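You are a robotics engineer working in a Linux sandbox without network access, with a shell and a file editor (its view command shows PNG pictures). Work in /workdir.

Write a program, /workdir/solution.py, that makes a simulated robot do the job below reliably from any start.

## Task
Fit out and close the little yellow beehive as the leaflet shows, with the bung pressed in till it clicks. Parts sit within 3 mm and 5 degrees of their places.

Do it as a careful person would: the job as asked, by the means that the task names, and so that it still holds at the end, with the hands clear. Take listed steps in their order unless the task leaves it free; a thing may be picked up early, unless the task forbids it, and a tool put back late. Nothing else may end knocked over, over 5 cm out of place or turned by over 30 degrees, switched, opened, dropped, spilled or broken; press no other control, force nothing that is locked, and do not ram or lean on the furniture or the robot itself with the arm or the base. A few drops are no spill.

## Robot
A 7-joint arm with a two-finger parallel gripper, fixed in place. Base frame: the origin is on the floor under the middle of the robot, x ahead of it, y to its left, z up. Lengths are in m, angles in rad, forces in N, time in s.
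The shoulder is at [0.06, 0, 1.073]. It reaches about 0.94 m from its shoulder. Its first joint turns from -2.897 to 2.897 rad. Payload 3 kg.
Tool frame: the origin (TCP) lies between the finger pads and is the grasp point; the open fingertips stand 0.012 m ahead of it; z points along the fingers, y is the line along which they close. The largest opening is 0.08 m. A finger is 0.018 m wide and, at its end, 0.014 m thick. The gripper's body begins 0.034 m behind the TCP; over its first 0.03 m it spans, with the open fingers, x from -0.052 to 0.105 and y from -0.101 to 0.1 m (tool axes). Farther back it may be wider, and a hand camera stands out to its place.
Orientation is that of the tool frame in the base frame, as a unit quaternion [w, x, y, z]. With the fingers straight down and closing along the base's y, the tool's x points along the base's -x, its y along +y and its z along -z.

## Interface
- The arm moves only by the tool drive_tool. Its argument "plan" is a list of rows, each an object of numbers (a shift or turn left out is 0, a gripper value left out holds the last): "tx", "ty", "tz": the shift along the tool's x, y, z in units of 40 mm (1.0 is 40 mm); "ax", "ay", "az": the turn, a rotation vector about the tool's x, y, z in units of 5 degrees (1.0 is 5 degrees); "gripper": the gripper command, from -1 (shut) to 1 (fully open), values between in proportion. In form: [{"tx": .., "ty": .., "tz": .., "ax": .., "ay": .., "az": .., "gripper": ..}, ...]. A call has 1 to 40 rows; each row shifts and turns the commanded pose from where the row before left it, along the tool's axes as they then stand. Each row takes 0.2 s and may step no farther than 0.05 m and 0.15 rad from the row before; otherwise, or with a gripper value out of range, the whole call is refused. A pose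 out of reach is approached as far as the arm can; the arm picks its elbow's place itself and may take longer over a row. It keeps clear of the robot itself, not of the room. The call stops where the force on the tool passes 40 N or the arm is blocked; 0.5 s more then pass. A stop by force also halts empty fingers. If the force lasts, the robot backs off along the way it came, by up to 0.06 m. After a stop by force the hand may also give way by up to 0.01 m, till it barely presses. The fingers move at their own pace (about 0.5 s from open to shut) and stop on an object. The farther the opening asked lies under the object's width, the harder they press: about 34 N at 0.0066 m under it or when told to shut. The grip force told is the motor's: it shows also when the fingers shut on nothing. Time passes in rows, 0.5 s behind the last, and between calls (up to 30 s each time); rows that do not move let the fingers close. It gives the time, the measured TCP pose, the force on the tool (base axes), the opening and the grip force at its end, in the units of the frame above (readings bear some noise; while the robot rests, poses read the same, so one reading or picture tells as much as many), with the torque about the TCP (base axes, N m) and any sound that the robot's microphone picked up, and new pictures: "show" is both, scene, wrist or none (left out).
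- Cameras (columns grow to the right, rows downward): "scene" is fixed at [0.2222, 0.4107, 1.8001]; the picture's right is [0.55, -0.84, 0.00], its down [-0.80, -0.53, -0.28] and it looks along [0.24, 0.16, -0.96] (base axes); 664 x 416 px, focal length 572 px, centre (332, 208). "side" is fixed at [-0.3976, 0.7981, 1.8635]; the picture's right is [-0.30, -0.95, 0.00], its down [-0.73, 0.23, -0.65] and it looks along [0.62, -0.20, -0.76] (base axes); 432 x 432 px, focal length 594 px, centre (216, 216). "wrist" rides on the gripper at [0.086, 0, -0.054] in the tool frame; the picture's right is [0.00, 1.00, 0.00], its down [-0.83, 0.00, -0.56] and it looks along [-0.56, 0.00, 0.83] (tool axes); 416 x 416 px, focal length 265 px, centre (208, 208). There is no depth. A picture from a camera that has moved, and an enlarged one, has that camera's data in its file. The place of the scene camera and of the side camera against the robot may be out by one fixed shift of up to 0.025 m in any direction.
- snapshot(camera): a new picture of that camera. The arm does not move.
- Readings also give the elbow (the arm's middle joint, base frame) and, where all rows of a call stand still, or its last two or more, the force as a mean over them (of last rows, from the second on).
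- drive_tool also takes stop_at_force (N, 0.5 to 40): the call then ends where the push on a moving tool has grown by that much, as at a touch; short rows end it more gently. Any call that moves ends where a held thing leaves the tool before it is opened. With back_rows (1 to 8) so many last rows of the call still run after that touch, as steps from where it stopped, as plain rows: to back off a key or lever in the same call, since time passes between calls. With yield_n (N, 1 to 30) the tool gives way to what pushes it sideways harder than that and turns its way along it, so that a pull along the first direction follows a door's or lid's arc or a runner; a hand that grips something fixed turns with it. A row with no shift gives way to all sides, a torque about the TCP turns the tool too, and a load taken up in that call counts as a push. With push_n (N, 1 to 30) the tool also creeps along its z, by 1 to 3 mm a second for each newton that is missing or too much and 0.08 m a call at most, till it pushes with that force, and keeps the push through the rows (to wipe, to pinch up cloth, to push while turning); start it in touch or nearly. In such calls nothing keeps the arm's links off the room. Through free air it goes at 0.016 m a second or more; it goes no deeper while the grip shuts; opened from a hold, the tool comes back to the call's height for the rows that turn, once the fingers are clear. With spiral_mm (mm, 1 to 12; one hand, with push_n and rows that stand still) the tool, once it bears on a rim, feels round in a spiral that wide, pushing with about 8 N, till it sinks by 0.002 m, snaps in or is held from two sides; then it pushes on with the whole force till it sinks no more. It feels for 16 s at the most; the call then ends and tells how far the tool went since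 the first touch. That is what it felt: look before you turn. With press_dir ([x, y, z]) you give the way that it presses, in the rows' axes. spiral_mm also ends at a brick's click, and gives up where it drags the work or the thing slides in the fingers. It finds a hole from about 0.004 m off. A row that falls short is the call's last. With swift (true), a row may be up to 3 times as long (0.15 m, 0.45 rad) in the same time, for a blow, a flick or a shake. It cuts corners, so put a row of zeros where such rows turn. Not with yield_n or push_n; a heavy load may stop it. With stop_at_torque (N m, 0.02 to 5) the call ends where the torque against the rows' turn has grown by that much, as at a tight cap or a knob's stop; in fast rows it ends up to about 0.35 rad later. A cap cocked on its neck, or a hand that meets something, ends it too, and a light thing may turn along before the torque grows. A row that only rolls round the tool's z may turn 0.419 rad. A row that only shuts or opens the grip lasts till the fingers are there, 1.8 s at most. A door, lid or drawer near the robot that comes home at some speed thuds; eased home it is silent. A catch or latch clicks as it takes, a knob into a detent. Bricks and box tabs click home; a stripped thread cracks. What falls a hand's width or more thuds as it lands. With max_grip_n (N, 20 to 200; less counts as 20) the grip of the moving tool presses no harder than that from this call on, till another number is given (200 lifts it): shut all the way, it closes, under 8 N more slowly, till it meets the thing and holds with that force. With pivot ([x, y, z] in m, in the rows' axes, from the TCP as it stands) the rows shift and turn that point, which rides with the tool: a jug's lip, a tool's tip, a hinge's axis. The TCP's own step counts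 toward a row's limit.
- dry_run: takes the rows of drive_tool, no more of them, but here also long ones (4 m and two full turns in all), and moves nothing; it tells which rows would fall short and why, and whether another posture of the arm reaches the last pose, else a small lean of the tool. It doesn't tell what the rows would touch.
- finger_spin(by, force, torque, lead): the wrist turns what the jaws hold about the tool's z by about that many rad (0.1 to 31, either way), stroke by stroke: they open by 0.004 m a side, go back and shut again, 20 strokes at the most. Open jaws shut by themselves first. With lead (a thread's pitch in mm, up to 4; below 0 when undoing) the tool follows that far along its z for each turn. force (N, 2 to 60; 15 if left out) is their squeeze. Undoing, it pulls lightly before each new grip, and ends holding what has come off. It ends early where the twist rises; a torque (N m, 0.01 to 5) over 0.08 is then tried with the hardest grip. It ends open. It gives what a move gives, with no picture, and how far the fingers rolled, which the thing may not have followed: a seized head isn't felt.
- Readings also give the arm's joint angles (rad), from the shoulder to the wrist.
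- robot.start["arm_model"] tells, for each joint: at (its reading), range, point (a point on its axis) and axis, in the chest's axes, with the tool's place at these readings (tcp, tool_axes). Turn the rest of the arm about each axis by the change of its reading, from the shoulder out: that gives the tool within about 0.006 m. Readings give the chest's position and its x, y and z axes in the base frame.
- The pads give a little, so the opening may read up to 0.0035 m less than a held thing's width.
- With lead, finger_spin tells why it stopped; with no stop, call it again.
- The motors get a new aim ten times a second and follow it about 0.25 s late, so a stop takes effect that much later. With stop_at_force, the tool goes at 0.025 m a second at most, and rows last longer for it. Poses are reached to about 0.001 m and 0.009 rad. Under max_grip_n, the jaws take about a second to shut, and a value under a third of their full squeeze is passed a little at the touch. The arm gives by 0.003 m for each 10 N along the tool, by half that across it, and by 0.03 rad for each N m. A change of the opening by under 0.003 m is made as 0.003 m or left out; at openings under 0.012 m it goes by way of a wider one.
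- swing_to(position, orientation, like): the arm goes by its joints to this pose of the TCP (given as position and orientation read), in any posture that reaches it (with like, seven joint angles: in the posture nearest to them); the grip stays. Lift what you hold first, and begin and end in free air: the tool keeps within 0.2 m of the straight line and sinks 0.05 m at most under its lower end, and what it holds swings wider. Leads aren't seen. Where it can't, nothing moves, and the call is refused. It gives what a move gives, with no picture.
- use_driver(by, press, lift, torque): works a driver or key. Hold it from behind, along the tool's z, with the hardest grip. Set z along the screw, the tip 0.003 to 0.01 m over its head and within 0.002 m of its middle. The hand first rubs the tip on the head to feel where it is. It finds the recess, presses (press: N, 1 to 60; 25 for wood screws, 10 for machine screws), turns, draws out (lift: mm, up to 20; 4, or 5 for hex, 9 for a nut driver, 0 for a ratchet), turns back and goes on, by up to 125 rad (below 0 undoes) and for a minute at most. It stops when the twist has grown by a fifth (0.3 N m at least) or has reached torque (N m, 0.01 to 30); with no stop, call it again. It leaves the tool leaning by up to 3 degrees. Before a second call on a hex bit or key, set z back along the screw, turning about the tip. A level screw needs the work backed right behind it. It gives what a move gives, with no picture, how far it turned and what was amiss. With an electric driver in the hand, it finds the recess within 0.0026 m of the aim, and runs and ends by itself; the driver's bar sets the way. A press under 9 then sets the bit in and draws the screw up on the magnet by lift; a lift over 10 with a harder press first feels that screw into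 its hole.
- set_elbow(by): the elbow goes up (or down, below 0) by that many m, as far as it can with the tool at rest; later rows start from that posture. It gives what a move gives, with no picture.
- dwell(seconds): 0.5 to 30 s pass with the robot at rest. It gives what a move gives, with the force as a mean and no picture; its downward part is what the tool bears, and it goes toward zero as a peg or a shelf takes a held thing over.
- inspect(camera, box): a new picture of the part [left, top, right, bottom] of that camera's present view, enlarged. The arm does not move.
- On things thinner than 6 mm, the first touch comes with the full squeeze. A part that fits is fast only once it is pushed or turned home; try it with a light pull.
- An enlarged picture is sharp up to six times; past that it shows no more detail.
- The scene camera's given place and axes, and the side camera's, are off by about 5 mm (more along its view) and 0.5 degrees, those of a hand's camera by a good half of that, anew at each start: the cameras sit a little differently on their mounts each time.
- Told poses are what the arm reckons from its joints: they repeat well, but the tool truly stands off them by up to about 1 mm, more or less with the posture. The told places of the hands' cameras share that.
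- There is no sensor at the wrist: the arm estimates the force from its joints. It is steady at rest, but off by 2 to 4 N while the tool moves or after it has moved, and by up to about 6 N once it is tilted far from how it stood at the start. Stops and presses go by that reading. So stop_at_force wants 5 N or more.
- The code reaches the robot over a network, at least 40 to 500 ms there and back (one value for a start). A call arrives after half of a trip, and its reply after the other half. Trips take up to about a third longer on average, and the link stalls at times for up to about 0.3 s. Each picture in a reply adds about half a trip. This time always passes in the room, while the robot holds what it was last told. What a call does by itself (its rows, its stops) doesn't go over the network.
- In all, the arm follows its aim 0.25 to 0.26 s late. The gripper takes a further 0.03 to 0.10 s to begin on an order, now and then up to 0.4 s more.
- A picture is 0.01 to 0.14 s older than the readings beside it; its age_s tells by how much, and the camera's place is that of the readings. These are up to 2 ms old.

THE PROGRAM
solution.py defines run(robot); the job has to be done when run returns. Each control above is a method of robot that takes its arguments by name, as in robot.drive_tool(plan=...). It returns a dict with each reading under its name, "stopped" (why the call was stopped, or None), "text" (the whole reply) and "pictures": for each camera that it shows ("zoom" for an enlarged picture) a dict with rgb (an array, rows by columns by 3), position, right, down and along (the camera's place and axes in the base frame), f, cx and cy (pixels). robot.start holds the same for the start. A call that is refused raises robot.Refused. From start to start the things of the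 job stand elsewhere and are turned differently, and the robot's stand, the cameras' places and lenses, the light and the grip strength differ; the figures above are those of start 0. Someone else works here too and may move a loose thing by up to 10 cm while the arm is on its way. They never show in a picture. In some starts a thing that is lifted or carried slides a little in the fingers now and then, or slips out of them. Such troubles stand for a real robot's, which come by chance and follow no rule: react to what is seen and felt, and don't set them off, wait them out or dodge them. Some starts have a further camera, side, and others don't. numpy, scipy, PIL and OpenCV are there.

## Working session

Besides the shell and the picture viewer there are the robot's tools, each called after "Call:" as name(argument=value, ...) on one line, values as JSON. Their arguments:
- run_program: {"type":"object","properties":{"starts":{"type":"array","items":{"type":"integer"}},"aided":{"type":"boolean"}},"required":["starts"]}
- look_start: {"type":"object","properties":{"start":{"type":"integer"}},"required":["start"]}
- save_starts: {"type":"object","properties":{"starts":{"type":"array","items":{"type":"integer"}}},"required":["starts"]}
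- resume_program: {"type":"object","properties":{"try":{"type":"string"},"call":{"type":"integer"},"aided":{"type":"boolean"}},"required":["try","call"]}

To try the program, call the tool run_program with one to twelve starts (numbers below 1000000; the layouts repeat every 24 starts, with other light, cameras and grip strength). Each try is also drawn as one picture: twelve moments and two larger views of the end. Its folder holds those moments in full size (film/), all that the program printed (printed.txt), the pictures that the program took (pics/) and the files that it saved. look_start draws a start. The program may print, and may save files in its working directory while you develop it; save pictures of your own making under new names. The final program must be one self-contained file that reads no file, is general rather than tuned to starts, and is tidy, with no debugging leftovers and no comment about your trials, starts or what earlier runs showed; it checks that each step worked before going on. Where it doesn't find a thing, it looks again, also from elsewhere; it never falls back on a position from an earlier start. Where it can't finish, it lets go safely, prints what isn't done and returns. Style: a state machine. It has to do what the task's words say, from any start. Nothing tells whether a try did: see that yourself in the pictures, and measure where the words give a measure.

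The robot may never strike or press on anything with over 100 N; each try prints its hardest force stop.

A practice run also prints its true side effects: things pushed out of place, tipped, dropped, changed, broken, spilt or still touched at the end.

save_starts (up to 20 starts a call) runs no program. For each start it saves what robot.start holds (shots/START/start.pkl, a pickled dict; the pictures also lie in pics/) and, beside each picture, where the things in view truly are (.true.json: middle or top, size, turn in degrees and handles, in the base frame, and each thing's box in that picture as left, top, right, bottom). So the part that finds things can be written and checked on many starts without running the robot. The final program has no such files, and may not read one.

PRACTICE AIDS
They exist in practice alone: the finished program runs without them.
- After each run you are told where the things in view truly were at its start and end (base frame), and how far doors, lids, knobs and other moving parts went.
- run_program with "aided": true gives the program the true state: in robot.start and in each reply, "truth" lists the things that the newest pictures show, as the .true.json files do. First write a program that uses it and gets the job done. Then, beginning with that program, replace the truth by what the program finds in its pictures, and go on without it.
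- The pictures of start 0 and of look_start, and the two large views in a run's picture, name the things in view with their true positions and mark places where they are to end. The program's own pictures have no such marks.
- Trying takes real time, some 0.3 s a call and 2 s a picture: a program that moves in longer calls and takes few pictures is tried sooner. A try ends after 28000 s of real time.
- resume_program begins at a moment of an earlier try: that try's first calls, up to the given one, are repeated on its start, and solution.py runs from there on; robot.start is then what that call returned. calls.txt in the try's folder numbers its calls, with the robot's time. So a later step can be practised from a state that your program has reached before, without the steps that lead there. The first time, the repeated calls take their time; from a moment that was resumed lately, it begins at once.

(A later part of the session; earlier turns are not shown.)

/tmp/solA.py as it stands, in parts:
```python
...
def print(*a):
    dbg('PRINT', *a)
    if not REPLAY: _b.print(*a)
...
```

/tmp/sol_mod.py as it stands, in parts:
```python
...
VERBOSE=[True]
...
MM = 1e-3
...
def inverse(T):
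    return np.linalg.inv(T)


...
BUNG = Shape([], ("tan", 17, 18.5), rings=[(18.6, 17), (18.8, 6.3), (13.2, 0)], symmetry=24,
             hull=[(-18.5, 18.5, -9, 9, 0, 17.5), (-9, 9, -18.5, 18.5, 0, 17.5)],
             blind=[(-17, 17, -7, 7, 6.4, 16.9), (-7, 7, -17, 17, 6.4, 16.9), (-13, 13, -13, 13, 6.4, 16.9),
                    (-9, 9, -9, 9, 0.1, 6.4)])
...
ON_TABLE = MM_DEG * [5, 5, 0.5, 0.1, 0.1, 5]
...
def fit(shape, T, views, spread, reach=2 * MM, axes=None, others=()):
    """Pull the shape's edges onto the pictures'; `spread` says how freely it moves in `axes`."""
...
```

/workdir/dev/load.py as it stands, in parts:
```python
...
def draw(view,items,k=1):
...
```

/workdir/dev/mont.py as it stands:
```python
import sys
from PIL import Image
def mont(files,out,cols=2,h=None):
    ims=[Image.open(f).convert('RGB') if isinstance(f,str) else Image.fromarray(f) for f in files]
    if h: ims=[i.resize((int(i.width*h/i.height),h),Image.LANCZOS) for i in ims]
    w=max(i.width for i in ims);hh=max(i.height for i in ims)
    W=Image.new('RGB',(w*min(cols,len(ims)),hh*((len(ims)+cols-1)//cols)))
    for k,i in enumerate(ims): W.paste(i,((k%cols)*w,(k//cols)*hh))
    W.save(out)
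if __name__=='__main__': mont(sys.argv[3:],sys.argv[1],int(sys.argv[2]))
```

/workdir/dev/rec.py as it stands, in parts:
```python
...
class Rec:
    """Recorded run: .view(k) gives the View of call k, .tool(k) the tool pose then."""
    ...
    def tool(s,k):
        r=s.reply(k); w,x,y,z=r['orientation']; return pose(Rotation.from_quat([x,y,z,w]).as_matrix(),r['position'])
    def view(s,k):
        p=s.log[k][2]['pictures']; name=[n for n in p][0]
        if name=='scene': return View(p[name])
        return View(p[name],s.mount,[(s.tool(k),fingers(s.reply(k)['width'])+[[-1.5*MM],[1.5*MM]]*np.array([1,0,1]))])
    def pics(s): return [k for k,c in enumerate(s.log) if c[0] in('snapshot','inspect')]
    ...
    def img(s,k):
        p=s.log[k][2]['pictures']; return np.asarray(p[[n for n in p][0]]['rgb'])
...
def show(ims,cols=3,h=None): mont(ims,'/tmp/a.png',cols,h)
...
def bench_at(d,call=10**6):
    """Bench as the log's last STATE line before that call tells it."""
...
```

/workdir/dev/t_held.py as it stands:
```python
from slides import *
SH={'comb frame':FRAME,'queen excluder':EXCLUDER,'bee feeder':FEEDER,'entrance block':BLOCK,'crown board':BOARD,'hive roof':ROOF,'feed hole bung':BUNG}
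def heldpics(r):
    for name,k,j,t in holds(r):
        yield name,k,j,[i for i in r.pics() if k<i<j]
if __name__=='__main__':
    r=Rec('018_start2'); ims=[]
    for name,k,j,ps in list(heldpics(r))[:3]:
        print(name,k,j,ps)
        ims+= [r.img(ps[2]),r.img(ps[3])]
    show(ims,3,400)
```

Call:
run_program(starts=[116,117,118,119])

```text
start 116: the program ran to its end; ended at 1004 s after 481 calls; force stops 0; side effects: none; picture: runs/053_start116/film.png
truly, at the start (base frame, m): comb frame middle [0.581, 0.407, 0.797], turned -41.0 degrees; comb frame middle [0.617, 0.376, 0.797], turned -41.0 degrees; comb frame middle [0.652, 0.345, 0.797], turned -41.0 degrees; comb frame middle [0.687, 0.314, 0.797], turned -41.0 degrees; queen excluder middle [0.467, 0.281, 0.789], turned -36.0 degrees; bee feeder middle [0.597, 0.216, 0.784], turned -43.0 degrees; entrance block middle [0.704, 0.235, 0.751], turned -171.0 degrees; crown board middle [0.264, 0.725, 0.75], turned -48.0 degrees; hive roof middle [0.164, 0.591, 0.768], turned -46.0 degrees; feed hole bung middle [0.382, 0.323, 0.749], turned -28.0 degrees; excluder holder middle [0.469, 0.279, 0.751], turned -36.0 degrees; frame holder middle [0.634, 0.36, 0.79], turned -41.0 degrees; mating hive body middle [0.408, 0.479, 0.79], turned -45.0 degrees
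truly, at the end (base frame, m): comb frame middle [0.363, 0.549, 0.797], turned -45.0 degrees; comb frame middle [0.388, 0.525, 0.797], turned -45.0 degrees; comb frame middle [0.412, 0.501, 0.797], turned -45.0 degrees; comb frame middle [0.435, 0.476, 0.797], turned -45.0 degrees; queen excluder middle [0.453, 0.459, 0.794], turned -45.0 degrees; bee feeder middle [0.471, 0.441, 0.794], turned -45.0 degrees; entrance block middle [0.348, 0.462, 0.761], turned 135.0 degrees; crown board middle [0.421, 0.493, 0.85], turned -46.0 degrees; hive roof middle [0.421, 0.492, 0.858], turned -46.0 degrees; feed hole bung middle [0.421, 0.493, 0.849], turned -29.0 degrees; beehive leaflet middle [0.568, 0.684, 0.873], turned -44.0 degrees; mating hive body middle [0.407, 0.479, 0.79], turned -45.0 degrees; frame holder middle [0.634, 0.36, 0.79], turned -41.0 degrees; excluder holder middle [0.469, 0.279, 0.751], turned -36.0 degrees

start 117: the program ran to its end; ended at 1018 s after 504 calls; force stops 0; side effects: none; picture: runs/053_start117/film.png
truly, at the start (base frame, m): comb frame middle [0.606, 0.454, 0.797], turned -41.0 degrees; comb frame middle [0.641, 0.424, 0.797], turned -41.0 degrees; comb frame middle [0.677, 0.393, 0.797], turned -41.0 degrees; comb frame middle [0.713, 0.363, 0.797], turned -41.0 degrees; queen excluder middle [0.503, 0.322, 0.789], turned -52.0 degrees; bee feeder middle [0.571, 0.258, 0.784], turned 158.0 degrees; entrance block middle [0.593, 0.162, 0.751], turned -131.0 degrees; crown board middle [0.315, 0.76, 0.75], turned -45.0 degrees; hive roof middle [0.191, 0.657, 0.768], turned -41.0 degrees; feed hole bung middle [0.686, 0.194, 0.749], turned -34.0 degrees; excluder holder middle [0.505, 0.321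, 0.751], turned -52.0 degrees
truly, at the end (base frame, m): comb frame middle [0.4, 0.584, 0.797], turned -45.0 degrees; comb frame middle [0.424, 0.56, 0.797], turned -45.0 degrees; comb frame middle [0.449, 0.535, 0.797], turned -45.0 degrees; comb frame middle [0.471, 0.511, 0.797], turned -45.0 degrees; queen excluder middle [0.489, 0.495, 0.794], turned -45.0 degrees; bee feeder middle [0.507, 0.475, 0.794], turned 135.0 degrees; entrance block middle [0.384, 0.496, 0.761], turned -45.0 degrees; crown board middle [0.457, 0.528, 0.85], turned -45.0 degrees; hive roof middle [0.455, 0.528, 0.858], turned -45.0 degrees; feed hole bung middle [0.457, 0.528, 0.849], turned -34.0 degrees; mating hive body middle [0.444, 0.514, 0.79], turned -45.0 degrees; excluder holder middle [0.505, 0.321, 0.751], turned -52.0 degrees; beehive leaflet middle [0.625, 0.695, 0.873], turned -45.0 degrees; frame holder middle [0.658, 0.409, 0.79], turned -41.0 degrees

start 118: the program ran to its end; ended at 1166 s after 566 calls; force stops 0; side effects: none; picture: runs/053_start118/film.png
truly, at the start (base frame, m): comb frame middle [0.558, 0.453, 0.797], turned -45.0 degrees; comb frame middle [0.592, 0.42, 0.797], turned -45.0 degrees; comb frame middle [0.625, 0.386, 0.797], turned -45.0 degrees; comb frame middle [0.658, 0.353, 0.797], turned -45.0 degrees; queen excluder middle [0.425, 0.335, 0.789], turned -51.0 degrees; bee feeder middle [0.475, 0.265, 0.784], turned -68.0 degrees; entrance block middle [0.568, 0.236, 0.751], turned 105.0 degrees; crown board middle [0.215, 0.782, 0.75], turned -49.0 degrees; hive roof middle [0.114, 0.663, 0.768], turned -44.0 degrees; feed hole bung middle [0.766, 0.432, 0.749], turned 35.0 degrees; mating hive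 body middle [0.373, 0.514, 0.79], turned -45.0 degrees
truly, at the end (base frame, m): comb frame middle [0.329, 0.584, 0.797], turned -45.0 degrees; comb frame middle [0.353, 0.56, 0.797], turned -45.0 degrees; comb frame middle [0.377, 0.536, 0.797], turned -45.0 degrees; comb frame middle [0.4, 0.512, 0.797], turned -45.0 degrees; queen excluder middle [0.418, 0.494, 0.794], turned -45.0 degrees; bee feeder middle [0.437, 0.475, 0.794], turned -45.0 degrees; entrance block middle [0.313, 0.497, 0.761], turned 135.0 degrees; crown board middle [0.385, 0.526, 0.85], turned -45.0 degrees; hive roof middle [0.386, 0.526, 0.858], turned -45.0 degrees; feed hole bung middle [0.385, 0.526, 0.849], turned 36.0 degrees; beehive leaflet middle [0.554, 0.695, 0.873], turned -45.0 degrees; mating hive body middle [0.373, 0.514, 0.79], turned -45.0 degrees; frame holder middle [0.608, 0.403, 0.79], turned -45.0 degrees; excluder holder middle [0.426, 0.334, 0.751], turned -51.0 degrees

start 119: the program ran to its end; ended at 1059 s after 483 calls; force stops 0; side effects: none; picture: runs/053_start119/film.png
truly, at the start (base frame, m): comb frame middle [0.597, 0.391, 0.797], turned -50.0 degrees; comb frame middle [0.628, 0.355, 0.797], turned -50.0 degrees; comb frame middle [0.658, 0.319, 0.797], turned -50.0 degrees; comb frame middle [0.688, 0.284, 0.797], turned -50.0 degrees; queen excluder middle [0.463, 0.274, 0.789], turned -34.0 degrees; bee feeder middle [0.551, 0.21, 0.784], turned -18.0 degrees; entrance block middle [0.588, 0.127, 0.751], turned 175.0 degrees; crown board middle [0.279, 0.725, 0.75], turned -45.0 degrees; hive roof middle [0.112, 0.651, 0.768], turned 143.0 degrees; feed hole bung middle [0.653, 0.158, 0.749], turned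 -46.0 degrees; excluder holder middle [0.465, 0.273, 0.751], turned -34.0 degrees; frame holder middle [0.643, 0.337, 0.79], turned -50.0 degrees
truly, at the end (base frame, m): comb frame middle [0.364, 0.549, 0.797], turned -45.0 degrees; comb frame middle [0.388, 0.525, 0.797], turned -45.0 degrees; comb frame middle [0.413, 0.501, 0.797], turned -45.0 degrees; comb frame middle [0.435, 0.476, 0.797], turned -45.0 degrees; queen excluder middle [0.453, 0.461, 0.794], turned -45.0 degrees; bee feeder middle [0.472, 0.441, 0.794], turned -45.0 degrees; entrance block middle [0.348, 0.462, 0.761], turned 135.0 degrees; crown board middle [0.421, 0.492, 0.85], turned -45.0 degrees; hive roof middle [0.421, 0.492, 0.858], turned 135.0 degrees; feed hole bung middle [0.421, 0.492, 0.849], turned -47.0 degrees; mating hive body middle [0.408, 0.479, 0.79], turned -45.0 degrees; excluder holder middle [0.464, 0.273, 0.751], turned -34.0 degrees; beehive leaflet middle [0.59, 0.66, 0.873], turned -45.0 degrees; frame holder middle [0.644, 0.337, 0.79], turned -50.0 degrees
```

```bash
cd /workdir/dev; python ev.py 053 | cut -c1-260; ./rng 051_start113 385 795 130 | grep -v "== \|STATE"
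```

```text
053_start116 482  HELD1@454
053_start117 505  SLIPPED@132 FOUND!@148
053_start118 567  SLIPPED@45 FOUND!@59 HELD1@272 HELD1@321 HELD1@455 SLIPPED@510 FOUND!@525 HELD1@545
053_start119 484  SLIPPED@268 FOUND!@285 FOUND!@293 HELD1@325
[385] down False [ 1. 0.8 0.1 0.1 0 0 ] [-0.2 0.8 0.4]
[389] adjust hive body 0.827 [ 0 -0.3 -0.3 0 0.1 0 ]
[389] CHECK crown board 0.991 [ 0.8 0.8 0 0. 0 -0.1] rival 0.991 [ 0.8 0.7 0.2 -0.1 -0.1 -0.1]
[395] CLEARING! frame holder [-475. -26. 0 0 0 -0.]
[400] plan 0.434 [ -0.4 -54. 92.6] tilt 4 entry [ 0 0. 0 0 0 -0.] drop 0.000
[402] find bung False 0.560
[404] follow frame holder 0.882 [-0.1 -0.2 0 0. 0 0 ] seen 0.833
[406] follow frame holder 0.879 [ 0.2 0 0.1 0 0 0 ] seen 0.627
[413] shut 12.000 [ 0.05 0.07 -0.32 0.08 0.16 0.1 ] [-1. 0.2 0.5]
[420] held 0.946 [ 0.9 -0.2 -0.1 0 -0.7 0 ]
[427] mouth True [ 0.3 -0.1 10.1 -0.1 0 -0.1]
[428] down False [-1.5 0.3 1. 0 0.3 -0.1] [-0.5 0.9 -1.5]
[433] CHECK frame holder 0.959 [-2.1 -0.5 -0.1 0 -0.1 -0.2] rival 0.915 [-2.2 -4. 2.3 -1. 0.1 -0.1]
[440] plan 1.572 [ 2.1 0 22.4] tilt -20 entry [ 0 0. 0 0 0 0.] drop 0.000
[444] follow bung 0.949 [-0.4 -0.1 -0.1 0 0 0 ] seen 1.000
[446] follow bung 0.885 [ 0 1.5 0.1 0 0 0 ] seen 1.000
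[454] shut 35.800 [-0.05 -0.21 -0.1 0.25 0.21 0.04] [ 0 0. -0.4]
[460] HELD1 0.584 [-1.9 0.1 0.6 -0.2 0 0.1]
[460] follow crown board 0.987 [-0.2 -0.1 0.3 0 0. 0 ] seen 0.643
[463] held 0.560 [-2. 0.2 0.5 -0.1 0.1 0 ]
[463] follow crown board 0.962 [-0.1 0.2 0 0 0 0. ] seen 0.524
[473] mouth True [ 0.6 -0.1 8.7 -0.1 0.1 -0.2]
[474] down False [ 0.7 -0.2 5.6 -0.2 0 -0.2] [ 0.4 0.7 -0.1]
[476] held 0.624 [-3. 0.2 0.9 0.1 0.3 -0.1]
[476] INSERT FAILED 5.565
[481] held 0.599 [-2.9 0.2 1.3 0.2 0.5 -0.1]
[481] follow crown board 0.972 [ 0 0.2 -0.2 0 0. 0 ] seen 0.524
[491] mouth True [ 0.7 0.5 7.9 0.1 -0.3 -0.2]
[492] down False [ 0.6 0.6 5.4 0.1 -0.3 -0.2] [ 0.5 0.7 -0.1]
[494] held 0.584 [-3. 0.2 1.1 0.1 0.6 0 ]
[494] INSERT FAILED 5.521
[499] held 0.591 [-3. 0.2 1.2 0.2 0.7 -0.1]
[499] follow crown board 0.967 [ 0.1 -0.2 0.3 0 0. 0 ] seen 0.524
[509] mouth True [ 0.1 0 7.8 -0.2 0 0 ]
[510] down False [ 0 -0.2 5.5 -0.2 0 0 ] [ 0.2 0.3 -1. ]
[512] held 0.630 [-3. 0.1 1.4 0.3 1. -0.1]
[512] INSERT FAILED 5.239
[517] held 0.597 [-3.2 0.2 1. 0.2 1.1 -0.1]
[517] follow crown board 0.967 [-0.2 0 -0.1 0 0. 0 ] seen 0.528
[524] mouth True [ 0.1 -1.2 8. -0.2 -0.3 0 ]
[525] down False [0 -1.4 5.7 -0.2 -0.3 0 ] [0.2 0.9 0.1]
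[527] held 0.632 [-3.2 0.1 1.3 0.2 1.3 -0.1]
[527] INSERT FAILED 5.500
[532] held 0.604 [-3.2 0.1 1.4 0.1 1.4 -0.1]
[532] follow crown board 0.964 [ 0.3 0.1 0.1 0 0 0 ] seen 0.526
[542] mouth True [ 0 0.7 7.9 -0.1 -0.3 -0.2]
[543] down False [-0.3 1.8 5.3 -0.1 -0.3 -0.2] [ 0.3 1.1 -0.3]
[545] held 0.623 [-3.3 0.2 1.2 0.2 1.6 -0.1]
[545] INSERT FAILED 5.519
[550] held 0.603 [-3.2 0.3 1.5 0.2 1.6 -0.1]
[550] follow crown board 0.962 [0 0 -0.2 0 0 0 ] seen 0.526
[560] mouth True [-1. 0.4 7.9 0 -0.5 -0.1]
[561] down False [-1.2 0.3 5.5 -0.1 -0.4 -0.1] [0.7 0.4 0.3]
[563] held 0.599 [-3.2 0.2 1.6 0.2 1.9 -0.1]
[563] INSERT FAILED 5.348
[568] held 0.536 [-3.4 0.2 1.2 0.3 1.8 -0.1]
[568] follow crown board 0.967 [ 0.1 0.1 0.2 0 0. 0 ] seen 0.524
[578] mouth True [ 0.8 0 7.9 0.1 -0.2 -0.1]
[579] down False [ 0.8 0.8 5.5 0.1 -0.2 -0.1] [ 0.5 -0.7 0 ]
[581] held 0.638 [-3.4 0.2 1.3 0.4 2.2 -0.2]
[581] INSERT FAILED 5.416
[589] held 0.587 [-3.5 0.2 1.3 0.4 2.3 -0.2]
[599] mouth True [ 0.3 0.6 6.9 -0.1 -0.2 -0.2]
[600] down False [-0.3 -0.4 0 -0.1 -0.2 -0.2] [-0.1 1.2 -0.2]
[609] plan 2.989 [ 2.4 0 22.6] tilt -24 entry [ 0 9. 0 0 0 -0.] drop 0.000
[611] find bung True 0.870
[611] REVIEW bung 0.004
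[613] follow bung 0.974 [ 0 -0.2 -0.1 0 0 0 ] seen 1.000
[615] follow bung 0.987 [-0.5 2.6 -0.1 0 0 0 ] seen 1.000
[626] shut 35.800 [ 0.42 0.1 0.34 0.04 -0.04 0.04] [-0.3 1.9 -1.2]
[632] HELD1 0.520 [ 0.9 0.1 -2.8 0.1 0.1 0 ]
[632] follow crown board 0.995 [-0.1 0 -0.1 0 0 0 ] seen 0.631
[635] held 0.564 [ 1.8 0.2 -3.3 0.2 0.1 -0.1]
[635] follow crown board 0.998 [ 0.1 0.1 0 0. 0 0 ] seen 0.611
[638] held 0.501 [ 1.7 0.1 -3.4 0.3 0.2 -0.1]
[638] follow crown board 0.969 [ 0 0.1 0 0 0 0 ] seen 0.463
[648] mouth True [-0.4 -0.2 8.1 -0.3 -0.1 0.1]
[649] down False [ 0 0 3.2 0 -0.2 0 ] [0.7 1.4 2.8]
[650] pressed 2.970 [0.1 1.5 7. ] 
[651] pressed 2.767 [-0.7 1.4 12.5] 
[652] SOUND heard snap
[652] pressed 1.769 [-3.6 -1.7 17.5] snap
[657] follow crown board 0.990 [-1.3 0.8 -0.1 0 0 0.1] seen 0.762
[657] CHECK bung 0.923 [-0.4 0.2 0 0 -0.1 0 ] rival 0.936 [ 0.1 -0.1 0.6 -0.7 -0.8 0 ]
[663] plan 0.571 [ -0.4 -54. 92.6] tilt 4 entry [ 0 0. 0 0 0 -0.] drop 0.000
[665] find crown board False 0.560
[667] follow frame holder 0.888 [ 0.2 0.4 0.2 0 0. 0 ] seen 0.839
[669] follow frame holder 0.886 [-0.3 0.1 0.1 0 0. 0 ] seen 0.635
[680] shut 12.000 [-0.12 0.16 -0.05 0.05 0.14 0 ] [ 0.3 0.3 -0.7]
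[688] held 0.945 [0 0.1 -1. 0.1 -0.2 0 ]
[698] mouth True [ 0.6 -0.8 9.8 -0.2 -0.1 -0.1]
[699] down False [ 0.7 -0.6 1.4 0 0 0.1] [ 0.4 0.7 -2.2]
[703] CHECK frame holder 0.944 [ 1.1 -0.6 -0.1 0.1 -0.1 -0.1] rival 0.944 [ 1.2 -0.5 -0.2 0.1 0 -0.1]
[712] adjust hive body 0.888 [-0.2 0.1 -0.2 0 0. 0 ]
[712] CHECK crown board 0.984 [-0.3 2.1 0 0. 0 0.1] rival 0.984 [-0.2 2. 0.2 0 0 0.1]
[714] adjust hive body 0.753 [-0.1 0.3 0.1 0 0 0 ]
[714] CHECK crown board 0.989 [-0.2 1.9 0.1 0 -0.1 0.1] rival 0.989 [-0.2 1.9 0.3 0 -0.1 0.1]
[717] adjust hive body 0.986 [ 0.1 0 0.8 0 0 0. ]
[717] CHECK crown board 0.981 [-0.2 2. 0 0 -0.1 0.1] rival 0.979 [-0.2 2.1 -0.1 0 -0.1 0 ]
[717] OFFSEAT!
[717] plan 0.047 [49. -0.4 19.6] tilt 4 entry [ 0 0. 0 0 0 0.] drop 0.000
[721] follow crown board 0.964 [-0.1 0 0.6 0 0 0 ] seen 0.629
[723] follow crown board 0.992 [ 0 -0.2 0.1 0 0 0 ] seen 0.463
[730] shut 13.600 [ 0.14 -0.3 -0.41 0.03 -0.2 -0.09] [ 0 0.6 -1.1]
[735] held 0.691 [0.8 0.1 0.2 0.1 0.6 0 ]
[735] adjust hive body 0.940 [0.3 0.3 0.3 0 0. 0 ]
[741] mouth True [-0.1 -0.5 3.8 -0.4 -0.1 0.1]
[742] down False [-0.3 0.1 0.8 0 -0.1 0.1] [-0.3 1.2 0.5]
[746] adjust hive body 0.923 [-0.4 -0.4 -0.1 0 0 0 ]
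[746] CHECK crown board 0.987 [0 -0.3 0 0 0 0.1] rival 0.987 [0 -0.3 0 -0.1 0 0.1]
[752] plan 0.518 [-0.8 0 51.1] tilt 8 entry [0. 0 0. 0 0. 0.] drop 0.000
[756] follow roof 1.000 [ 0.2 -0.1 -0.1 0 0 0. ] seen 0.730
[758] follow roof 0.955 [ 0.2 -0.1 0.2 0 0 0. ] seen 0.612
[765] shut 20.000 [-0.12 0.4 -0.02 -0.12 -0.16 0.13] [-1.2 1.2 -0.7]
[772] HELD1 0.800 [-1.8 0.1 -1. 0 0. 0 ]
[772] adjust hive body 0.000 [0. 0 0. 0 0. 0.]
[789] mouth True [ 0 -0.2 3.1 -0.2 0.3 0.2]
[790] down False [-0.6 0.5 0.1 -0.2 0.3 0.2] [-0.1 0.1 -1.4]
[794] adjust hive body 0.691 [0 0.4 0 0. 0 0 ]
[794] follow hive body 0.806 [0 0.4 0 0. 0 0 ] seen 0.198
[794] CHECK roof 0.900 [ 0 0.6 0 0 -0.3 0 ] rival 0.985 [-0.5 1.4 -1.3 0.3 -0.2 0.1]
[794] cpu 137.017
```

```bash
cd /workdir/src && cat 30_vision*; cat ../dev/load.py
```

```text
# ----------------------------------------------------------------------------
# Seeing: colour finds a thing roughly, its edges give the exact pose
# ----------------------------------------------------------------------------

# For each colour, the mix of red, green and blue in which it stands out from the table.
COLOURS = {"yellow": (0, 1, -1), "pale": (0, 0.6, 0), "tan": (0, 1, 0), "white": (0, 0, 0.5),
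           "blue": (-1, 0, 0.8), "red": (1, -1.4, 0)}

# How freely a fit may shift and turn a thing (standard deviations).
MM_DEG = np.array([MM] * 3 + [DEG] * 3)
ON_TABLE = MM_DEG * [5, 5, 0.5, 0.1, 0.1, 5]
ANYWHERE = MM_DEG * [30, 30, 30, 1, 1, 5]
BENEATH = MM_DEG * [5, 5, 1.5, 0.15, 0.15, 3]
IN_FINGERS = MM_DEG * [0.4, 0.3, 0.8, 0.7, 0.4, 0.3]

GAMMA = 2.2     # a blurred edge keeps its place only in linear light


def sample(image, pixels):
    count, channels = pixels.size // 2, image.shape[2:]
    sheet = np.resize(np.float32(pixels - 0.5), (count // 500 + 1, 500, 2))
    values = cv2.remap(image, sheet, None, cv2.INTER_LINEAR, borderMode=cv2.BORDER_REPLICATE)
    return values.reshape(-1, *channels)[:count].reshape(pixels.shape[:-1] + channels)


class View:
    """One picture with its camera. `cover` lists (pose, boxes) of what is known to block the view."""

    def __init__(self, picture, mount=np.eye(4), cover=()):
        axes = np.array([picture["right"], picture["down"], picture["along"]], float).T
        self.told = pose(Rotation.from_matrix(axes).as_matrix(), picture["position"])
        self.camera = self.told @ mount
        self.f = picture["f"]
        self.centre = np.array([picture["cx"], picture["cy"]])
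        self.light = cv2.GaussianBlur(np.asarray(picture["rgb"], np.float32) ** GAMMA, (0, 0), 0.8)
        self.image = self.light ** (1 / GAMMA)
        self.size = np.array(self.image.shape[1::-1])
        self.cover = list(cover)
        gx, gy = (cv2.Sobel(self.image, cv2.CV_32F, *order) / 8 for order in ((1, 0), (0, 1)))
        xx, yy, xy = (gx * gx).sum(2), (gy * gy).sum(2), (gx * gy).sum(2)
        slope = np.sqrt(xx + yy)
        self.grain = 1.0 + 1.5 * np.percentile(slope, 40)
        crest = slope > 0.75 * cv2.dilate(slope, np.ones((3, 3)))
        strength = crest * slope ** 2 / (slope ** 2 + (2 * self.grain) ** 2)
        self.edges = np.dstack([xx - yy, 2 * xy]) * (strength / (slope ** 2 + 1e-6))[..., None]

    @property
    def eye(self):
        return self.camera[:3, 3]

    def project(self, points):
        local = apply(inverse(self.camera), points)
        return self.centre + self.f * local[..., :2] / np.maximum(local[..., 2:], 1e-3)

    def shows(self, points, others=()):
        """Which points lie in the picture with nothing known before them."""
        pixels = self.project(points)
        seen = ((pixels > 4) & (pixels < self.size - 4)).all(1)
        for T, boxes in [*self.cover, *others]:
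            if seen.any():
                back = inverse(T)
                seen[seen] = ~hidden(apply(back, points[seen]), apply(back, self.eye), boxes)
        return seen


class Outline:
    """The edges of a shape at a pose as one view should show them."""

    def __init__(self, shape, T, view, others=()):
        points = apply(T, shape.points)
        pixels = view.project(points)
        directions = shape.tangents @ T[:3, :3].T
        along = (view.project(points + MM * directions) - pixels) / MM
        scale = view.f / np.linalg.norm(points - view.eye, axis=1)
        length = np.linalg.norm(along, axis=1)
        keep = view.shows(points, [(T, shape.boxes), *others]) & (length > 0.1 * scale)
        self.solid = T, shape.boxes
        on_top = (shape.faces @ T[2, :3]).max(1) > 0.55
        self.view, self.on_top, self.directions = view, on_top[keep], directions[keep]
        self.points, self.pixels, self.scale = points[keep], pixels[keep], scale[keep]
        self.tangents = along[keep] / length[keep, None]
        self.normals = self.tangents[:, ::-1] * [-1, 1]
        self.share_seen = keep[on_top].mean()

    def telling(self):
        """How much the top edges would move in the picture if the shape stood higher (0 to 1)."""
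        moved = ((self.view.project(self.points + [0, 0, MM]) - self.pixels) * self.normals).sum(1) / (MM * self.scale)
        return self.share_seen * np.abs(moved[self.on_top]).mean() if self.on_top.any() else 0.0

    def measure(self, reach):
        """How far (pixels) the picture's edge lies from each point, within `reach` (m), and its weight."""
        width = np.clip(reach * self.scale, 2.0, 30.0)[:, None]
        steps = np.arange(-np.ceil(width.max()) - 1.5, np.ceil(width.max()) + 1.6, 0.5)
        line = self.pixels[:, None] + steps[None, :, None] * self.normals[:, None]
        profile = sum(sample(self.view.light, line + k * self.tangents[:, None]) for k in (-2, 0, 2)) / 3
        slope, contrast = (np.linalg.norm(p[:, 4:] - p[:, :-4], axis=2) / 2 for p in (profile, profile ** (1 / GAMMA)))
        before, here, after = slope[:, :-2], slope[:, 1:-1], slope[:, 2:]
        contrast, steps = contrast[:, 1:-1], steps[3:-3]
        peaks = (here > before) & (here >= after) & (np.abs(steps) <= width) & (contrast > self.view.grain)
        merit = peaks * np.sqrt(contrast) * np.exp(-(steps / width) ** 2)
        best = np.arange(len(merit)), merit.argmax(1)
        curve = np.minimum(before[best] - 2 * here[best] + after[best], -1e-6)
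        miss = steps[best[1]] + np.clip(0.25 * (before[best] - after[best]) / curve, -0.25, 0.25)
        return miss, peaks[best] * np.minimum(contrast[best] / (4 * self.view.grain), 1)

    def equations(self, reach, axes):
        """Weighted linear equations for a small motion of the points in the frame `axes`."""
        miss, weight = self.measure(reach)
        doubt = np.maximum(0.25 * reach * self.scale, 0.5)
        weight = np.sqrt(weight / (1 + (miss / doubt) ** 2) ** 2) / doubt * 0.25
        local = apply(inverse(self.view.camera), self.points)
        inward = -(self.normals * local[:, :2]).sum(1) / local[:, 2]
        pull = np.c_[self.normals, inward] * (self.view.f / local[:, 2:]) @ self.view.camera[:3, :3].T
        pull = pull @ axes[:3, :3]
        return np.c_[pull, np.cross(apply(inverse(axes), self.points), pull)] * weight[:, None], miss * weight

    def hits(self, within):
        """How clearly (0 to 1) the picture shows an edge this close to each point."""
        miss, weight = self.measure(1.3 * within)
        return (np.abs(miss) < np.maximum(within * self.scale, 0.9)) * np.minimum(2 * weight, 1)

    def outermost(self):
        """Which points stand against the background."""
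        back, rays = inverse(self.solid[0]), self.points - self.view.eye
        aside = np.cross(self.directions, rays)
        aside *= 0.7 * MM / np.linalg.norm(aside, axis=1, keepdims=True)
        left, right = (hidden(apply(back, self.view.eye + 3 * (rays + s * aside)), apply(back, self.view.eye), self.solid[1])
                       for s in (-1, 1))
        return ~(left & right)

    def doubled(self):
        """Which points have another of the shape's edges right on top of their own in the picture."""
        apart = (self.pixels[None] - self.pixels[:, None]) / self.scale[:, None, None]
        across, along = (np.abs(apart @ axis[..., None])[..., 0] for axis in (self.normals, self.tangents))
        other = np.linalg.norm(np.cross(self.points[None] - self.points[:, None], self.directions[:, None]), axis=2) > 3 * MM
        return (other & (across < 0.5 * MM) & (along < 2 * MM) & (np.abs(self.tangents @ self.tangents.T) > 0.95)).any(1)


def middle_axes(shape, T):
    return upright(apply(T, shape.middle), yaw_of(T))


def fit(shape, T, views, spread, reach=2 * MM, axes=None, others=()):
    """Pull the shape's edges onto the pictures'; `spread` says how freely it moves in `axes`."""
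    axes = middle_axes(shape, T) if axes is None else axes
    start, change = T, np.zeros(6)
    for width in np.maximum(reach * np.array([1, 1, 0.7, 0.5, 0.35, 0.25, 0.25]), 0.5 * MM):
        normal, pull = np.diag(1 / spread ** 2), -change / spread ** 2
        for view in views:
            outline = Outline(shape, T, view, others)
            if len(outline.points):
                rows, miss = outline.equations(width, axes)
                normal, pull = normal + rows.T @ rows, pull + rows.T @ miss
        change = change + np.linalg.solve(normal, pull)
        T = nudged(start, axes, change)
    return T


def support(shape, T, views, others=(), within=0.6 * MM):
    """The share of the shape's top edges that the views show where they should be."""
    outlines = [Outline(shape, T, view, others) for view in views]
    shown = sum(o.share_seen * o.hits(within)[o.on_top].mean() for o in outlines if o.on_top.sum() >= 12)
    return float(shown / max(sum(o.share_seen for o in outlines), 0.15))


def support_aloft(shape, T, views, others=(), within=0.4 * MM, least=20):
    """The same for a part in the air, of which all edges count, and most those against the background.

    If fewer than `least` of their points can be seen, the rest count as missing.
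    """
    outlines = [o for o in (Outline(shape, T, view, others) for view in views) if len(o.points)]
    trust = [np.where(o.outermost(), 1, 0.4) * np.where(o.doubled(), 0.4, 1) for o in outlines]
    return float(sum(t @ o.hits(within) for t, o in zip(trust, outlines)) / max(sum(t.sum() for t in trust), least))


def scan(shape, T, view, spans, axes=None, others=(), keep=3):
    """The best few poses on a grid round T; `spans` gives (half range, step) for each of six motions, or None."""
    axes = middle_axes(shape, T) if axes is None else axes
    outline = Outline(shape, T, view, others)
    if len(outline.points) < 12:
        return []
    pick = np.unique(np.linspace(0, len(outline.points) - 1, 160).astype(int))
    ranges = [np.arange(-round(s[0] / s[1]), round(s[0] / s[1]) + 1) * s[1] if s else np.zeros(1) for s in spans]
    coarse = max(s[1] for s in spans[:3] if s) * np.median(outline.scale)
    edges = cv2.GaussianBlur(view.edges, (0, 0), max(0.45 * coarse, 0.7))
    shifts = np.array(list(itertools.product(*ranges[:3])))
    turns = np.array(list(itertools.product(*ranges[3:])))
    ends = [apply(inverse(axes), outline.points[pick] + k * outline.directions[pick]) for k in (0, MM)]
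    scores = []
    for angles in turns:
        points, ahead = (apply(axes @ turn(*angles), end) for end in ends)
        along = view.project(ahead) - view.project(points)
        double = 2 * np.arctan2(along[:, 1], along[:, 0])
        pixels = view.project(points[None] + (shifts @ axes[:3, :3].T)[:, None])
        found = sample(edges, pixels) * ((pixels > 0) & (pixels < view.size)).all(2, keepdims=True)
        agree = -(found[..., 0] * np.cos(double) + found[..., 1] * np.sin(double))
        scores.append(np.maximum(agree, 0) @ np.where(outline.on_top[pick], 1.0, 0.5))
    scores = np.array(scores).reshape([len(r) for r in ranges[3:] + ranges[:3]])
    peaks = np.argwhere(scores == ndimage.maximum_filter(scores, 3, mode="nearest"))
    peaks = peaks[np.argsort(-scores[tuple(peaks.T)])[:keep]]
    return [nudged(T, axes, np.array([r[i] for r, i in zip(ranges, np.roll(peak, 3))])) for peak in peaks]


def track(shape, T, views, spans, spread=ON_TABLE, axes=None, others=(), hints=()):
    """The best pose near T or the hints, and its support: by a scan, then by a finer one round the best of that."""
    view = max(views, key=lambda v: Outline(shape, T, v, others).share_seen * np.sqrt(v.f))
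    best = T, 0.0
    for keep in (3, 2):
        reach = max(s[1] for s in spans[:3] if s)
        for guess in [*hints, *scan(shape, best[0], view, spans, axes, others, keep)]:
            P = fit(shape, guess, views, spread, reach, axes, others)
            best = max(best, (P, support(shape, P, views, others)), key=second)
        if not 0.3 < best[1] < 0.9:
            break
        spans, hints = [s and (1.5 * s[1], s[1] / 2) for s in spans], ()
    return best


def track_held(shape, T, views, tool, others):
    """The pose of a part in the fingers near T, and its support.

    It has most likely stayed, or slid straight down, at the most till its top is at the fingertips.
    """
    axes, best, merit = plumb(tool), (T, 0.0), -1.0
    depth = np.clip((shape.corners(T)[:, 2].max() - lowest(tool, fingers(0))) / MM, 10, 22)
    middle = nudged(T, axes, [0, 0, (depth / 2 - 2) * MM, 0, 0, 0])
    for ranges in (None, (2, 0, depth / 2 + 4, 0, 0, 0), (9, 0, depth / 2 + 4, 0, 12, 0)):
        for guess in [P for view in views for P in scan(shape, middle, view, spans_for(shape, ranges, MM), axes, others)
                      ] if ranges else [T]:
            P = fit(shape, guess, views, IN_FINGERS, 1.2 * MM, axes, others)
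            backing = support_aloft(shape, P, views, others)
            doubt = 0.05 * np.linalg.norm(offset(P @ inverse(T) @ axes, axes) / MM_DEG / [1.5, 1.5, 6, 3, 1.5, 3])
            if backing - doubt > merit:
                best, merit = (P, backing), backing - doubt
        if merit > 0.85:
            break
    return best


def spans_for(shape, ranges, step=2 * MM):
    """Search spans from six half ranges in mm and degrees; turns are stepped to suit the shape's size."""
    steps = [step] * 3 + [1.3 * step / shape.radius] * 3
    spans = [(half, size) if half else None for half, size in zip(MM_DEG * ranges, steps)]
    return spans if shape.symmetry <= 2 else spans[:5] + [None]


def face_masks(outline, yaw, cell, half):
    """Weights for the means over a face and over a band round it."""
    grid = np.arange(-half, half + 1) * cell / MM
    x = grid[:, None] * np.cos(yaw) + grid[None] * np.sin(yaw)
    y = grid[None] * np.cos(yaw) - grid[:, None] * np.sin(yaw)
    if np.isscalar(outline):
        depth = np.hypot(x, y) - outline
    else:
        depth = np.min([np.max([x0 - x, x - x1, y0 - y, y - y1], axis=0) for x0, x1, y0, y1 in outline], axis=0)
    inside = np.clip(0.5 - depth * MM / cell, 0, 1)
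    band = (depth > 2) & (depth < 11)
    return np.float32(inside / inside.sum()), np.float32(band / band.sum())


def spot(shape, view, floor, middle, radius, others=(), keep=4):
    """Likely upright poses of the shape on the level `floor` within `radius` of `middle`, with scores."""
    colour, height, outline = shape.face
    cell = (3.5 if shape.radius > 0.08 else 2.5) * MM
    half = int(np.ceil((shape.radius + 12 * MM) / cell))
    count = fft.next_fast_len(2 * (int(radius / cell) + half), real=True)
    line = (np.arange(count) - count // 2) * cell
    x, y = np.meshgrid(middle[0] + line, middle[1] + line, indexing="ij")
    points = np.dstack([x, y, np.full_like(x, floor + height * MM)])
    coarse = points[1::3, 1::3]
    seen = view.shows(coarse.reshape(-1, 3), others).reshape(coarse.shape[:2])
    seen = cv2.resize(np.float32(seen), (count, count), interpolation=cv2.INTER_NEAREST) > 0
    if not seen.any():
        return []
    tone = sample(np.maximum(view.image @ np.float32(COLOURS[colour]), 0), view.project(points))
    tone = (tone - np.median(tone[seen])) * seen
    plain, squared = fft.rfft2(tone), fft.rfft2(tone ** 2)
    yaws = [0.0] if np.isscalar(outline) else np.arange(0, np.pi, min(10 * DEG, 8 * MM / shape.radius))
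    best, best_yaw = np.full(x.shape, -np.inf), np.zeros(x.shape)
    for yaw in yaws:
        inside, band = (fft.rfft2(mask, x.shape).conj() for mask in face_masks(outline, yaw, cell, half))
        a, b, power = (fft.irfft2(s, x.shape) for s in (plain * inside, plain * band, squared * (inside + band) / 2))
        score = (a - b) / 2 / np.sqrt(np.maximum(power - (a + b) ** 2 / 4, 0) + 8 ** 2)
        best_yaw[score > best] = yaw
        best = np.maximum(best, score)
    best, best_yaw = (np.roll(image, (half, half), (0, 1)) for image in (best, best_yaw))
    best[np.hypot(x - middle[0], y - middle[1]) > radius] = 0
    peaks = np.argwhere((best == ndimage.maximum_filter(best, 11)) & (best > 0.25))
    peaks = peaks[np.argsort(-best[tuple(peaks.T)])[:keep]]
    return [(upright((x[i, j], y[i, j], floor), best_yaw[i, j]), float(best[i, j])) for i, j in peaks]


def spot_leaflet(views, hive):
    """The pose behind the hive where a leaning sheet's outline best parts white from its ground, or None."""
    half_width, _, height = LEAFLET.high
    rim = np.array([(x * half_width, 0, 0, 0, 0, -1) for x in np.linspace(-1, 1, 15)]
                   + [(s * half_width, 0, z * height, s, 0, 0) for s in (-1, 1) for z in np.linspace(0.05, 0.95, 12)])
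    places = apply(hive, list(itertools.product(np.arange(-0.2, 0.2, 0.005), np.arange(0.07, 0.35, 0.005), [0])))
    best, best_pose = 12.0, None
    for yaw in np.arange(-16, 17, 2) * DEG:
        R, score = turn(z=yaw_of(hive) + yaw) @ LEAFLET_LEAN, 0
        for view in views:
            tone = view.image @ np.float32([-0.6, 0, 1])
            inner, outer = (view.project(places[:, None] + apply(R, rim[:, :3] + s * 6 * MM * rim[:, 3:]))
                            for s in (-1, 1))
            shown = ((inner > 0) & (inner < view.size) & (outer > 0) & (outer < view.size)).all(2)
            score = score + (shown * np.clip((sample(tone, inner) - sample(tone, outer)) / 25, -1, 1)).sum(1)
        if score.max() > best:
            best, best_pose = score.max(), shift(*places[score.argmax()]) @ R
    return best_pose


def spot_hive(view, floors, middle, radius):
    """The hive's pose and its support, on a table of unknown height."""
    guesses = [guess for floor in floors for guess in spot(HIVE, view, floor, middle, radius, keep=1)]
    if not guesses:
        return None, 0.0
    T = max(guesses, key=lambda guess: guess[1])[0]
    spans = spans_for(HIVE, (15, 15, 15, 0, 0, 5), 3 * MM)
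    return max((track(HIVE, T @ turn(z=flip), [view], spans, ANYWHERE) for flip in (0, np.pi)), key=lambda r: r[1])


def calibrate(sightings):
    """The hive's pose and the hand camera's true seat from (view, hive pose) pairs taken from several sides."""
    rim = shift(z=HIVE.high[2])
    first = upright(apply(sightings[0][1], rim[:3, 3]), yaw_of(sightings[0][1]))
    spread = np.r_[MM_DEG * [20, 20, 20, 0.05, 0.05, 5], MM_DEG * [2.5, 2.5, 2.5, 0.3, 0.3, 0.3]]
    noise = MM_DEG * [0.3, 0.3, 0.4, 0.1, 0.1, 0.05]

    def unpack(x):
        return nudged(first, first, (x * spread)[:6]), nudged(np.eye(4), np.eye(4), (x * spread)[6:])

    def misses(x):
        top, mount = unpack(x)
        return np.concatenate([x] + [offset(view.told @ mount @ inverse(view.camera) @ T @ rim, top) / noise
                                     for view, T in sightings])

    top, mount = unpack(least_squares(misses, np.zeros(12), loss="soft_l1", f_scale=2).x)
    return top @ inverse(rim), mount


import glob,sys
_src='def dbg(*a):\n    if VERBOSE[0]: print(*[("%.3f"%x) if isinstance(x,float) else x for x in a])\nVERBOSE=[True]\n'+''.join(open(f).read() for f in sorted(glob.glob('/workdir/src/*.py')))
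open('/tmp/sol_mod.py','w').write(_src)
sys.path.insert(0,'/tmp')
from sol_mod import *
from mont import mont
import pickle,json,time
np.set_printoptions(precision=4,suppress=True,linewidth=200)
def draw(view,items,k=1):
    im=np.clip(view.image,0,255).astype(np.uint8).copy()
    if k!=1: im=cv2.resize(im,None,fx=k,fy=k,interpolation=cv2.INTER_CUBIC)
    for it in items:
        o=Outline(it[0],it[1],view,it[2] if len(it)>2 else ())
        if not len(o.points): continue
        m,w=o.measure(0.8*MM)
        for u,mm,ww,sc in zip(o.pixels,m,w,o.scale):
            ok=ww>0.1 and abs(mm)<max(.6*MM*sc,.9)
            y,x=int(u[1]*k),int(u[0]*k); im[y:y+(k>1)+1,x:x+(k>1)+1]=(0,255,0) if ok else (255,0,255)
    return im
```

```bash
cd /workdir/dev && cat > /tmp/x.py <<'E'
from rec import *
R=Rec('051_start113')
print([k for k in R.pics() if 440<k<470 or 610<k<640])
show([R.img(k) for k in (444,446,459,460,462,463,615,632,635)],3)
E
PYTHONPATH=.:$PYTHONPATH python /tmp/x.py
```

```text
[442, 444, 446, 459, 460, 462, 463, 611, 613, 615, 631, 632, 634, 635, 637, 638]
```

View /tmp/a.png

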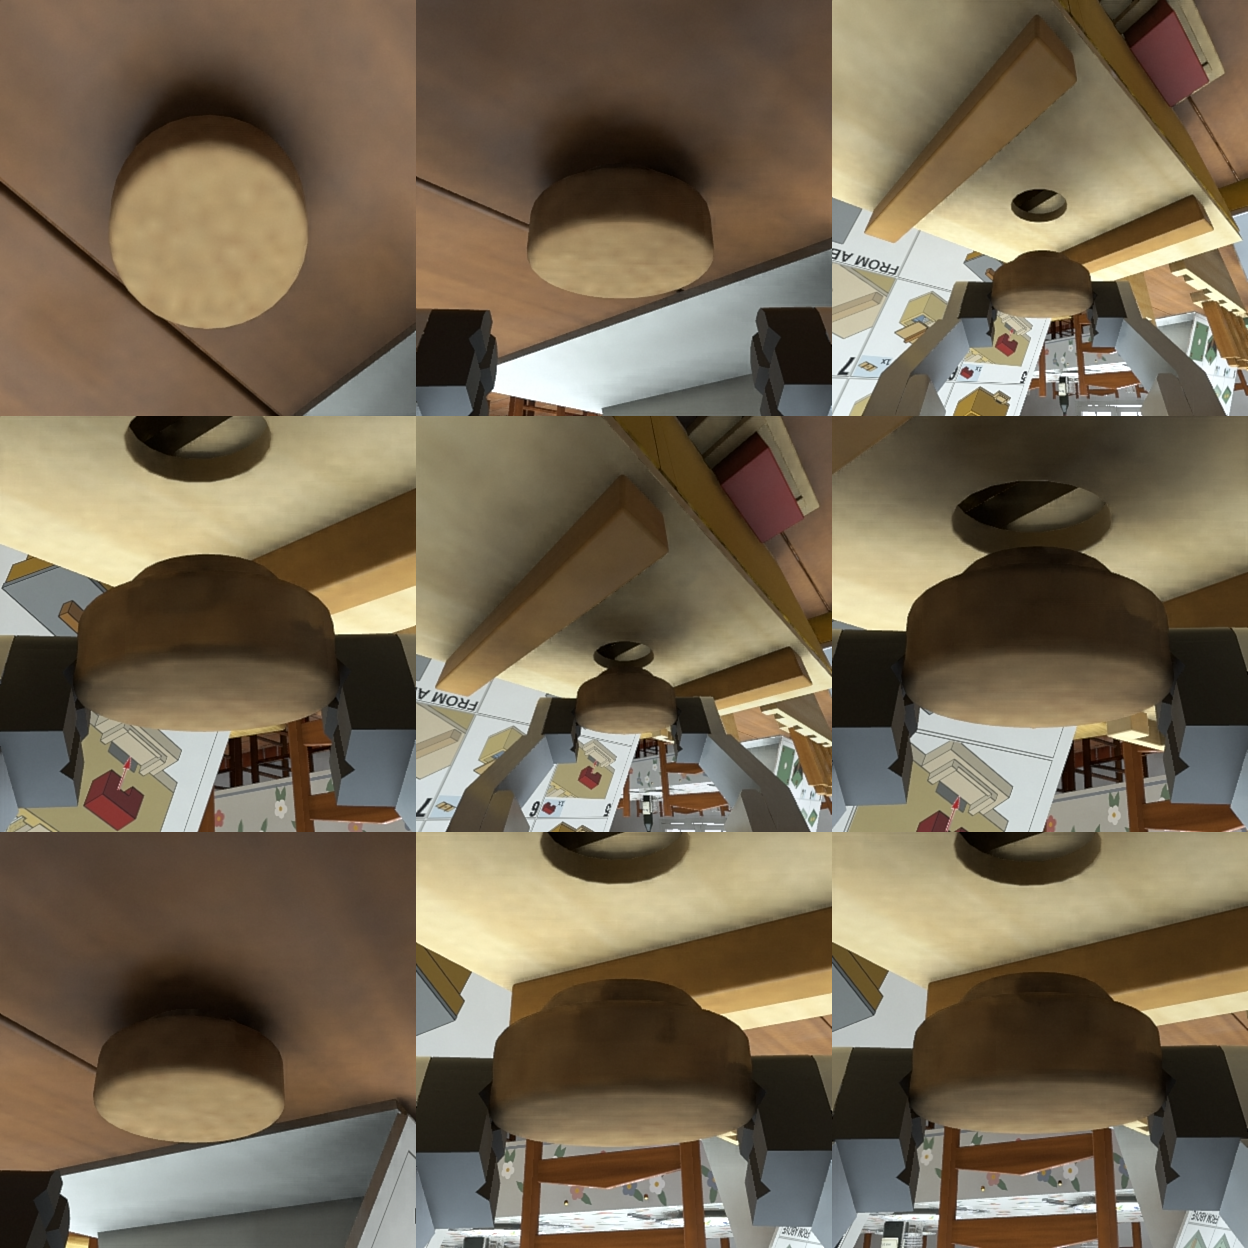

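```bash
cd /workdir/dev && cat t_held2.py; cat t_pose.py | head -40; cat > /tmp/x.py <<'E'
from rec import *
VERBOSE[0]=False
R=Rec('051_start113'); b=bench_at('051_start113',440)
T=b.bung.pose
T=fit(BUNG,T,[R.view(444)],ON_TABLE,3*MM)
print(T[:3,3])
b2=bench_at('051_start113',610); T2=fit(BUNG,b2.bung.pose,[R.view(613)],ON_TABLE,6*MM);T2=fit(BUNG,T2,[R.view(613)],ON_TABLE,3*MM); print(T2[:3,3])
held=inverse(R.tool(454))@T
show([draw(R.view(444),[(BUNG,T)],2),draw(R.view(446),[(BUNG,T)],2),draw(R.view(615),[(BUNG,T2)],2),draw(R.view(460),[(BUNG,R.tool(460)@held)],2)],2,700)
E
PYTHONPATH=.:$PYTHONPATH python /tmp/x.py
```

```text
from rec import *
from t_held import SH
import sol_mod
D=pickle.load(open('/workdir/dev/held.pkl','rb'))
def views(d): return [View(p,d['mount'],[(d['tool'],fingers(d['width']+2*MM)+[[-1.5*MM],[1.5*MM]]*np.array([1,0,1]))]) for p in d['pics']]
def centred(d):
    sh=SH[d['name']]; T=d['T']; tool=d['tool']; y=tool[:3,1]; a=max(range(2),key=lambda a:abs(T[:3,a]@y)); v=T[:3,a]*np.sign(T[:3,a]@y)
    m0=apply(T,sh.middle)
    T=nudged(T,shift(*tool[:3,3]),np.r_[0,0,0,np.cross(v,y)]) if sh is not BUNG else T
    off=(T[:3,3]-tool[:3,3])@y; off=off-np.sign(off)*0.049*(sh is BOARD)
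    T=shift(*-off*y)@T; d['T']=T
    return np.linalg.norm(m0-d['true']['centre'])<0.02 and abs(v@y)>0.99
D=[d for d in D if centred(d)]
for name in sys.argv[1:]:
    E=[]; t0=time.time()
    for d in D:
        if name not in d['name']: continue
        sh=SH[d['name']]; ax=plumb(d['tool'])[:3,:3]
        G,b=track_held(sh,d['T'],views(d),d['tool'],d['others'])
        if b<0.45: G=d['T']
        true=(d['true']['centre']-apply(d['T'],sh.middle))@ax/MM; err=(apply(G,sh.middle)-d['true']['centre'])@ax/MM
        e=[err[0],err[2],lean_of(G)/DEG-d['true']['tilt']]; E.append(e)
        if np.linalg.norm(true)>2.5 or np.abs(e).max()>1.5 or abs(lean_of(d['T'])/DEG-d['true']['tilt'])>1.5: print(d['run'],d['call'],'true',np.round(true[[0,2]],1),round(d['true']['tilt'],1),'nom %.1f'%(lean_of(d['T'])/DEG),'| err',np.round(e,1),'%.2f'%b)
    E=np.array(E); print('==',name,len(E),'mean',E.mean(0).round(2),'rms',np.sqrt((E**2).mean(0)).round(2),'t %.2f'%((time.time()-t0)/len(E)))
# t_pose.py RUN CALL : plan for the part in the last FOUND pose before that call
from rec import *
import sys,time
def found(run,call):
    b=bench_at(run,call); txt=Rec(run).txt
    m=[x for x in re.finditer(r'\[(\d+)\] FOUND! \S+ \S+ \[([^\]]*)\]',txt) if int(x[1])<=call][-1]
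    name=[x for x in re.finditer(r'\[(\d+)\] == RECOVER (.*)',txt) if int(x[1])<=call][-1][2]
    T=nudged(b.hive.pose,b.hive.pose,np.array(m[2].split(),float)*MM_DEG)
    steps=leaflet_steps(b); step=[s for s in steps if s.part.name==name][0]
    T=nearest_turn(step.part.shape.alike(T),b.hive.pose)
    b.lodge(step.part,b.table,inverse(b.table.pose)@T)
    return b,Planner(b,steps),step
def tell(b,p,step):
    t=time.time(); pl=p.plan(step)
    if not pl: print('no plan; picks',len(p.picks(step.part,step.part.pose,p.handles[step.part])),round(time.time()-t),'s'); return
    tool=step.part.pose@pl.pick@pl.grip.entry
    print('cost %.1f'%pl.cost,'grip',np.round(pl.grip.tool[:3,3]/MM),'w',pl.grip.width,'z',np.round(tool[:3,2],2),'aside' if pl.step.aside else 'direct',pl.step.base.name,np.round(offset(pl.step.goal@pl.place,pl.step.base.pose)/MM_DEG),'z',np.round((pl.step.goal@pl.place@pl.grip.tool)[:3,2],2),round(time.time()-t),'s')
    return pl
if __name__=='__main__':
    for a in sys.argv[1:]:
        run,call=a.split(':'); tell(*found(run,int(call)))
def tshove(b,p,step):
    t=time.time(); s=p.shove(step.part)
    print('shove',s and (np.round(offset(s[0],b.hive.pose)[:3]/MM),np.round(s[0][:3,2],2),np.round((s[1]-s[0])[:3,3]@b.hive.pose[:3,:3]/MM)),round(time.time()-t),'s')
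    if s: step.part.pose=s[2]; tell(b,p,step)
def chain(run,k,most=6):
    b,p,step=found(run,int(k)); print('==',run,k,step.part.name,'lean',round(lean_of(step.part.pose)/DEG))
    for _ in range(most):
        pl=tell(b,p,step)
        if pl and pl.step is step: return
        if pl:
            if pl.step.base is not b.table: return
            b.lodge(step.part,pl.step.base,pl.step.seat); continue
        t=time.time(); s=p.shove(step.part)
        if s: print('shove',np.round((s[1]-s[0])[:3,3]@b.hive.pose[:3,:3]/MM),round(time.time()-t),'s'); step.part.pose=s[2]; continue
        c=p.clearing(step)
        if not c: print('STUCK',round(time.time()-t),'s'); return
        print('clear',c.part.name,np.round(offset(c.goal,c.part.pose)/MM_DEG),round(time.time()-t),'s'); b.lodge(c.part,c.base,c.seat)
[0.695  0.4643 0.7396]
[0.6943 0.4668 0.7397]
```

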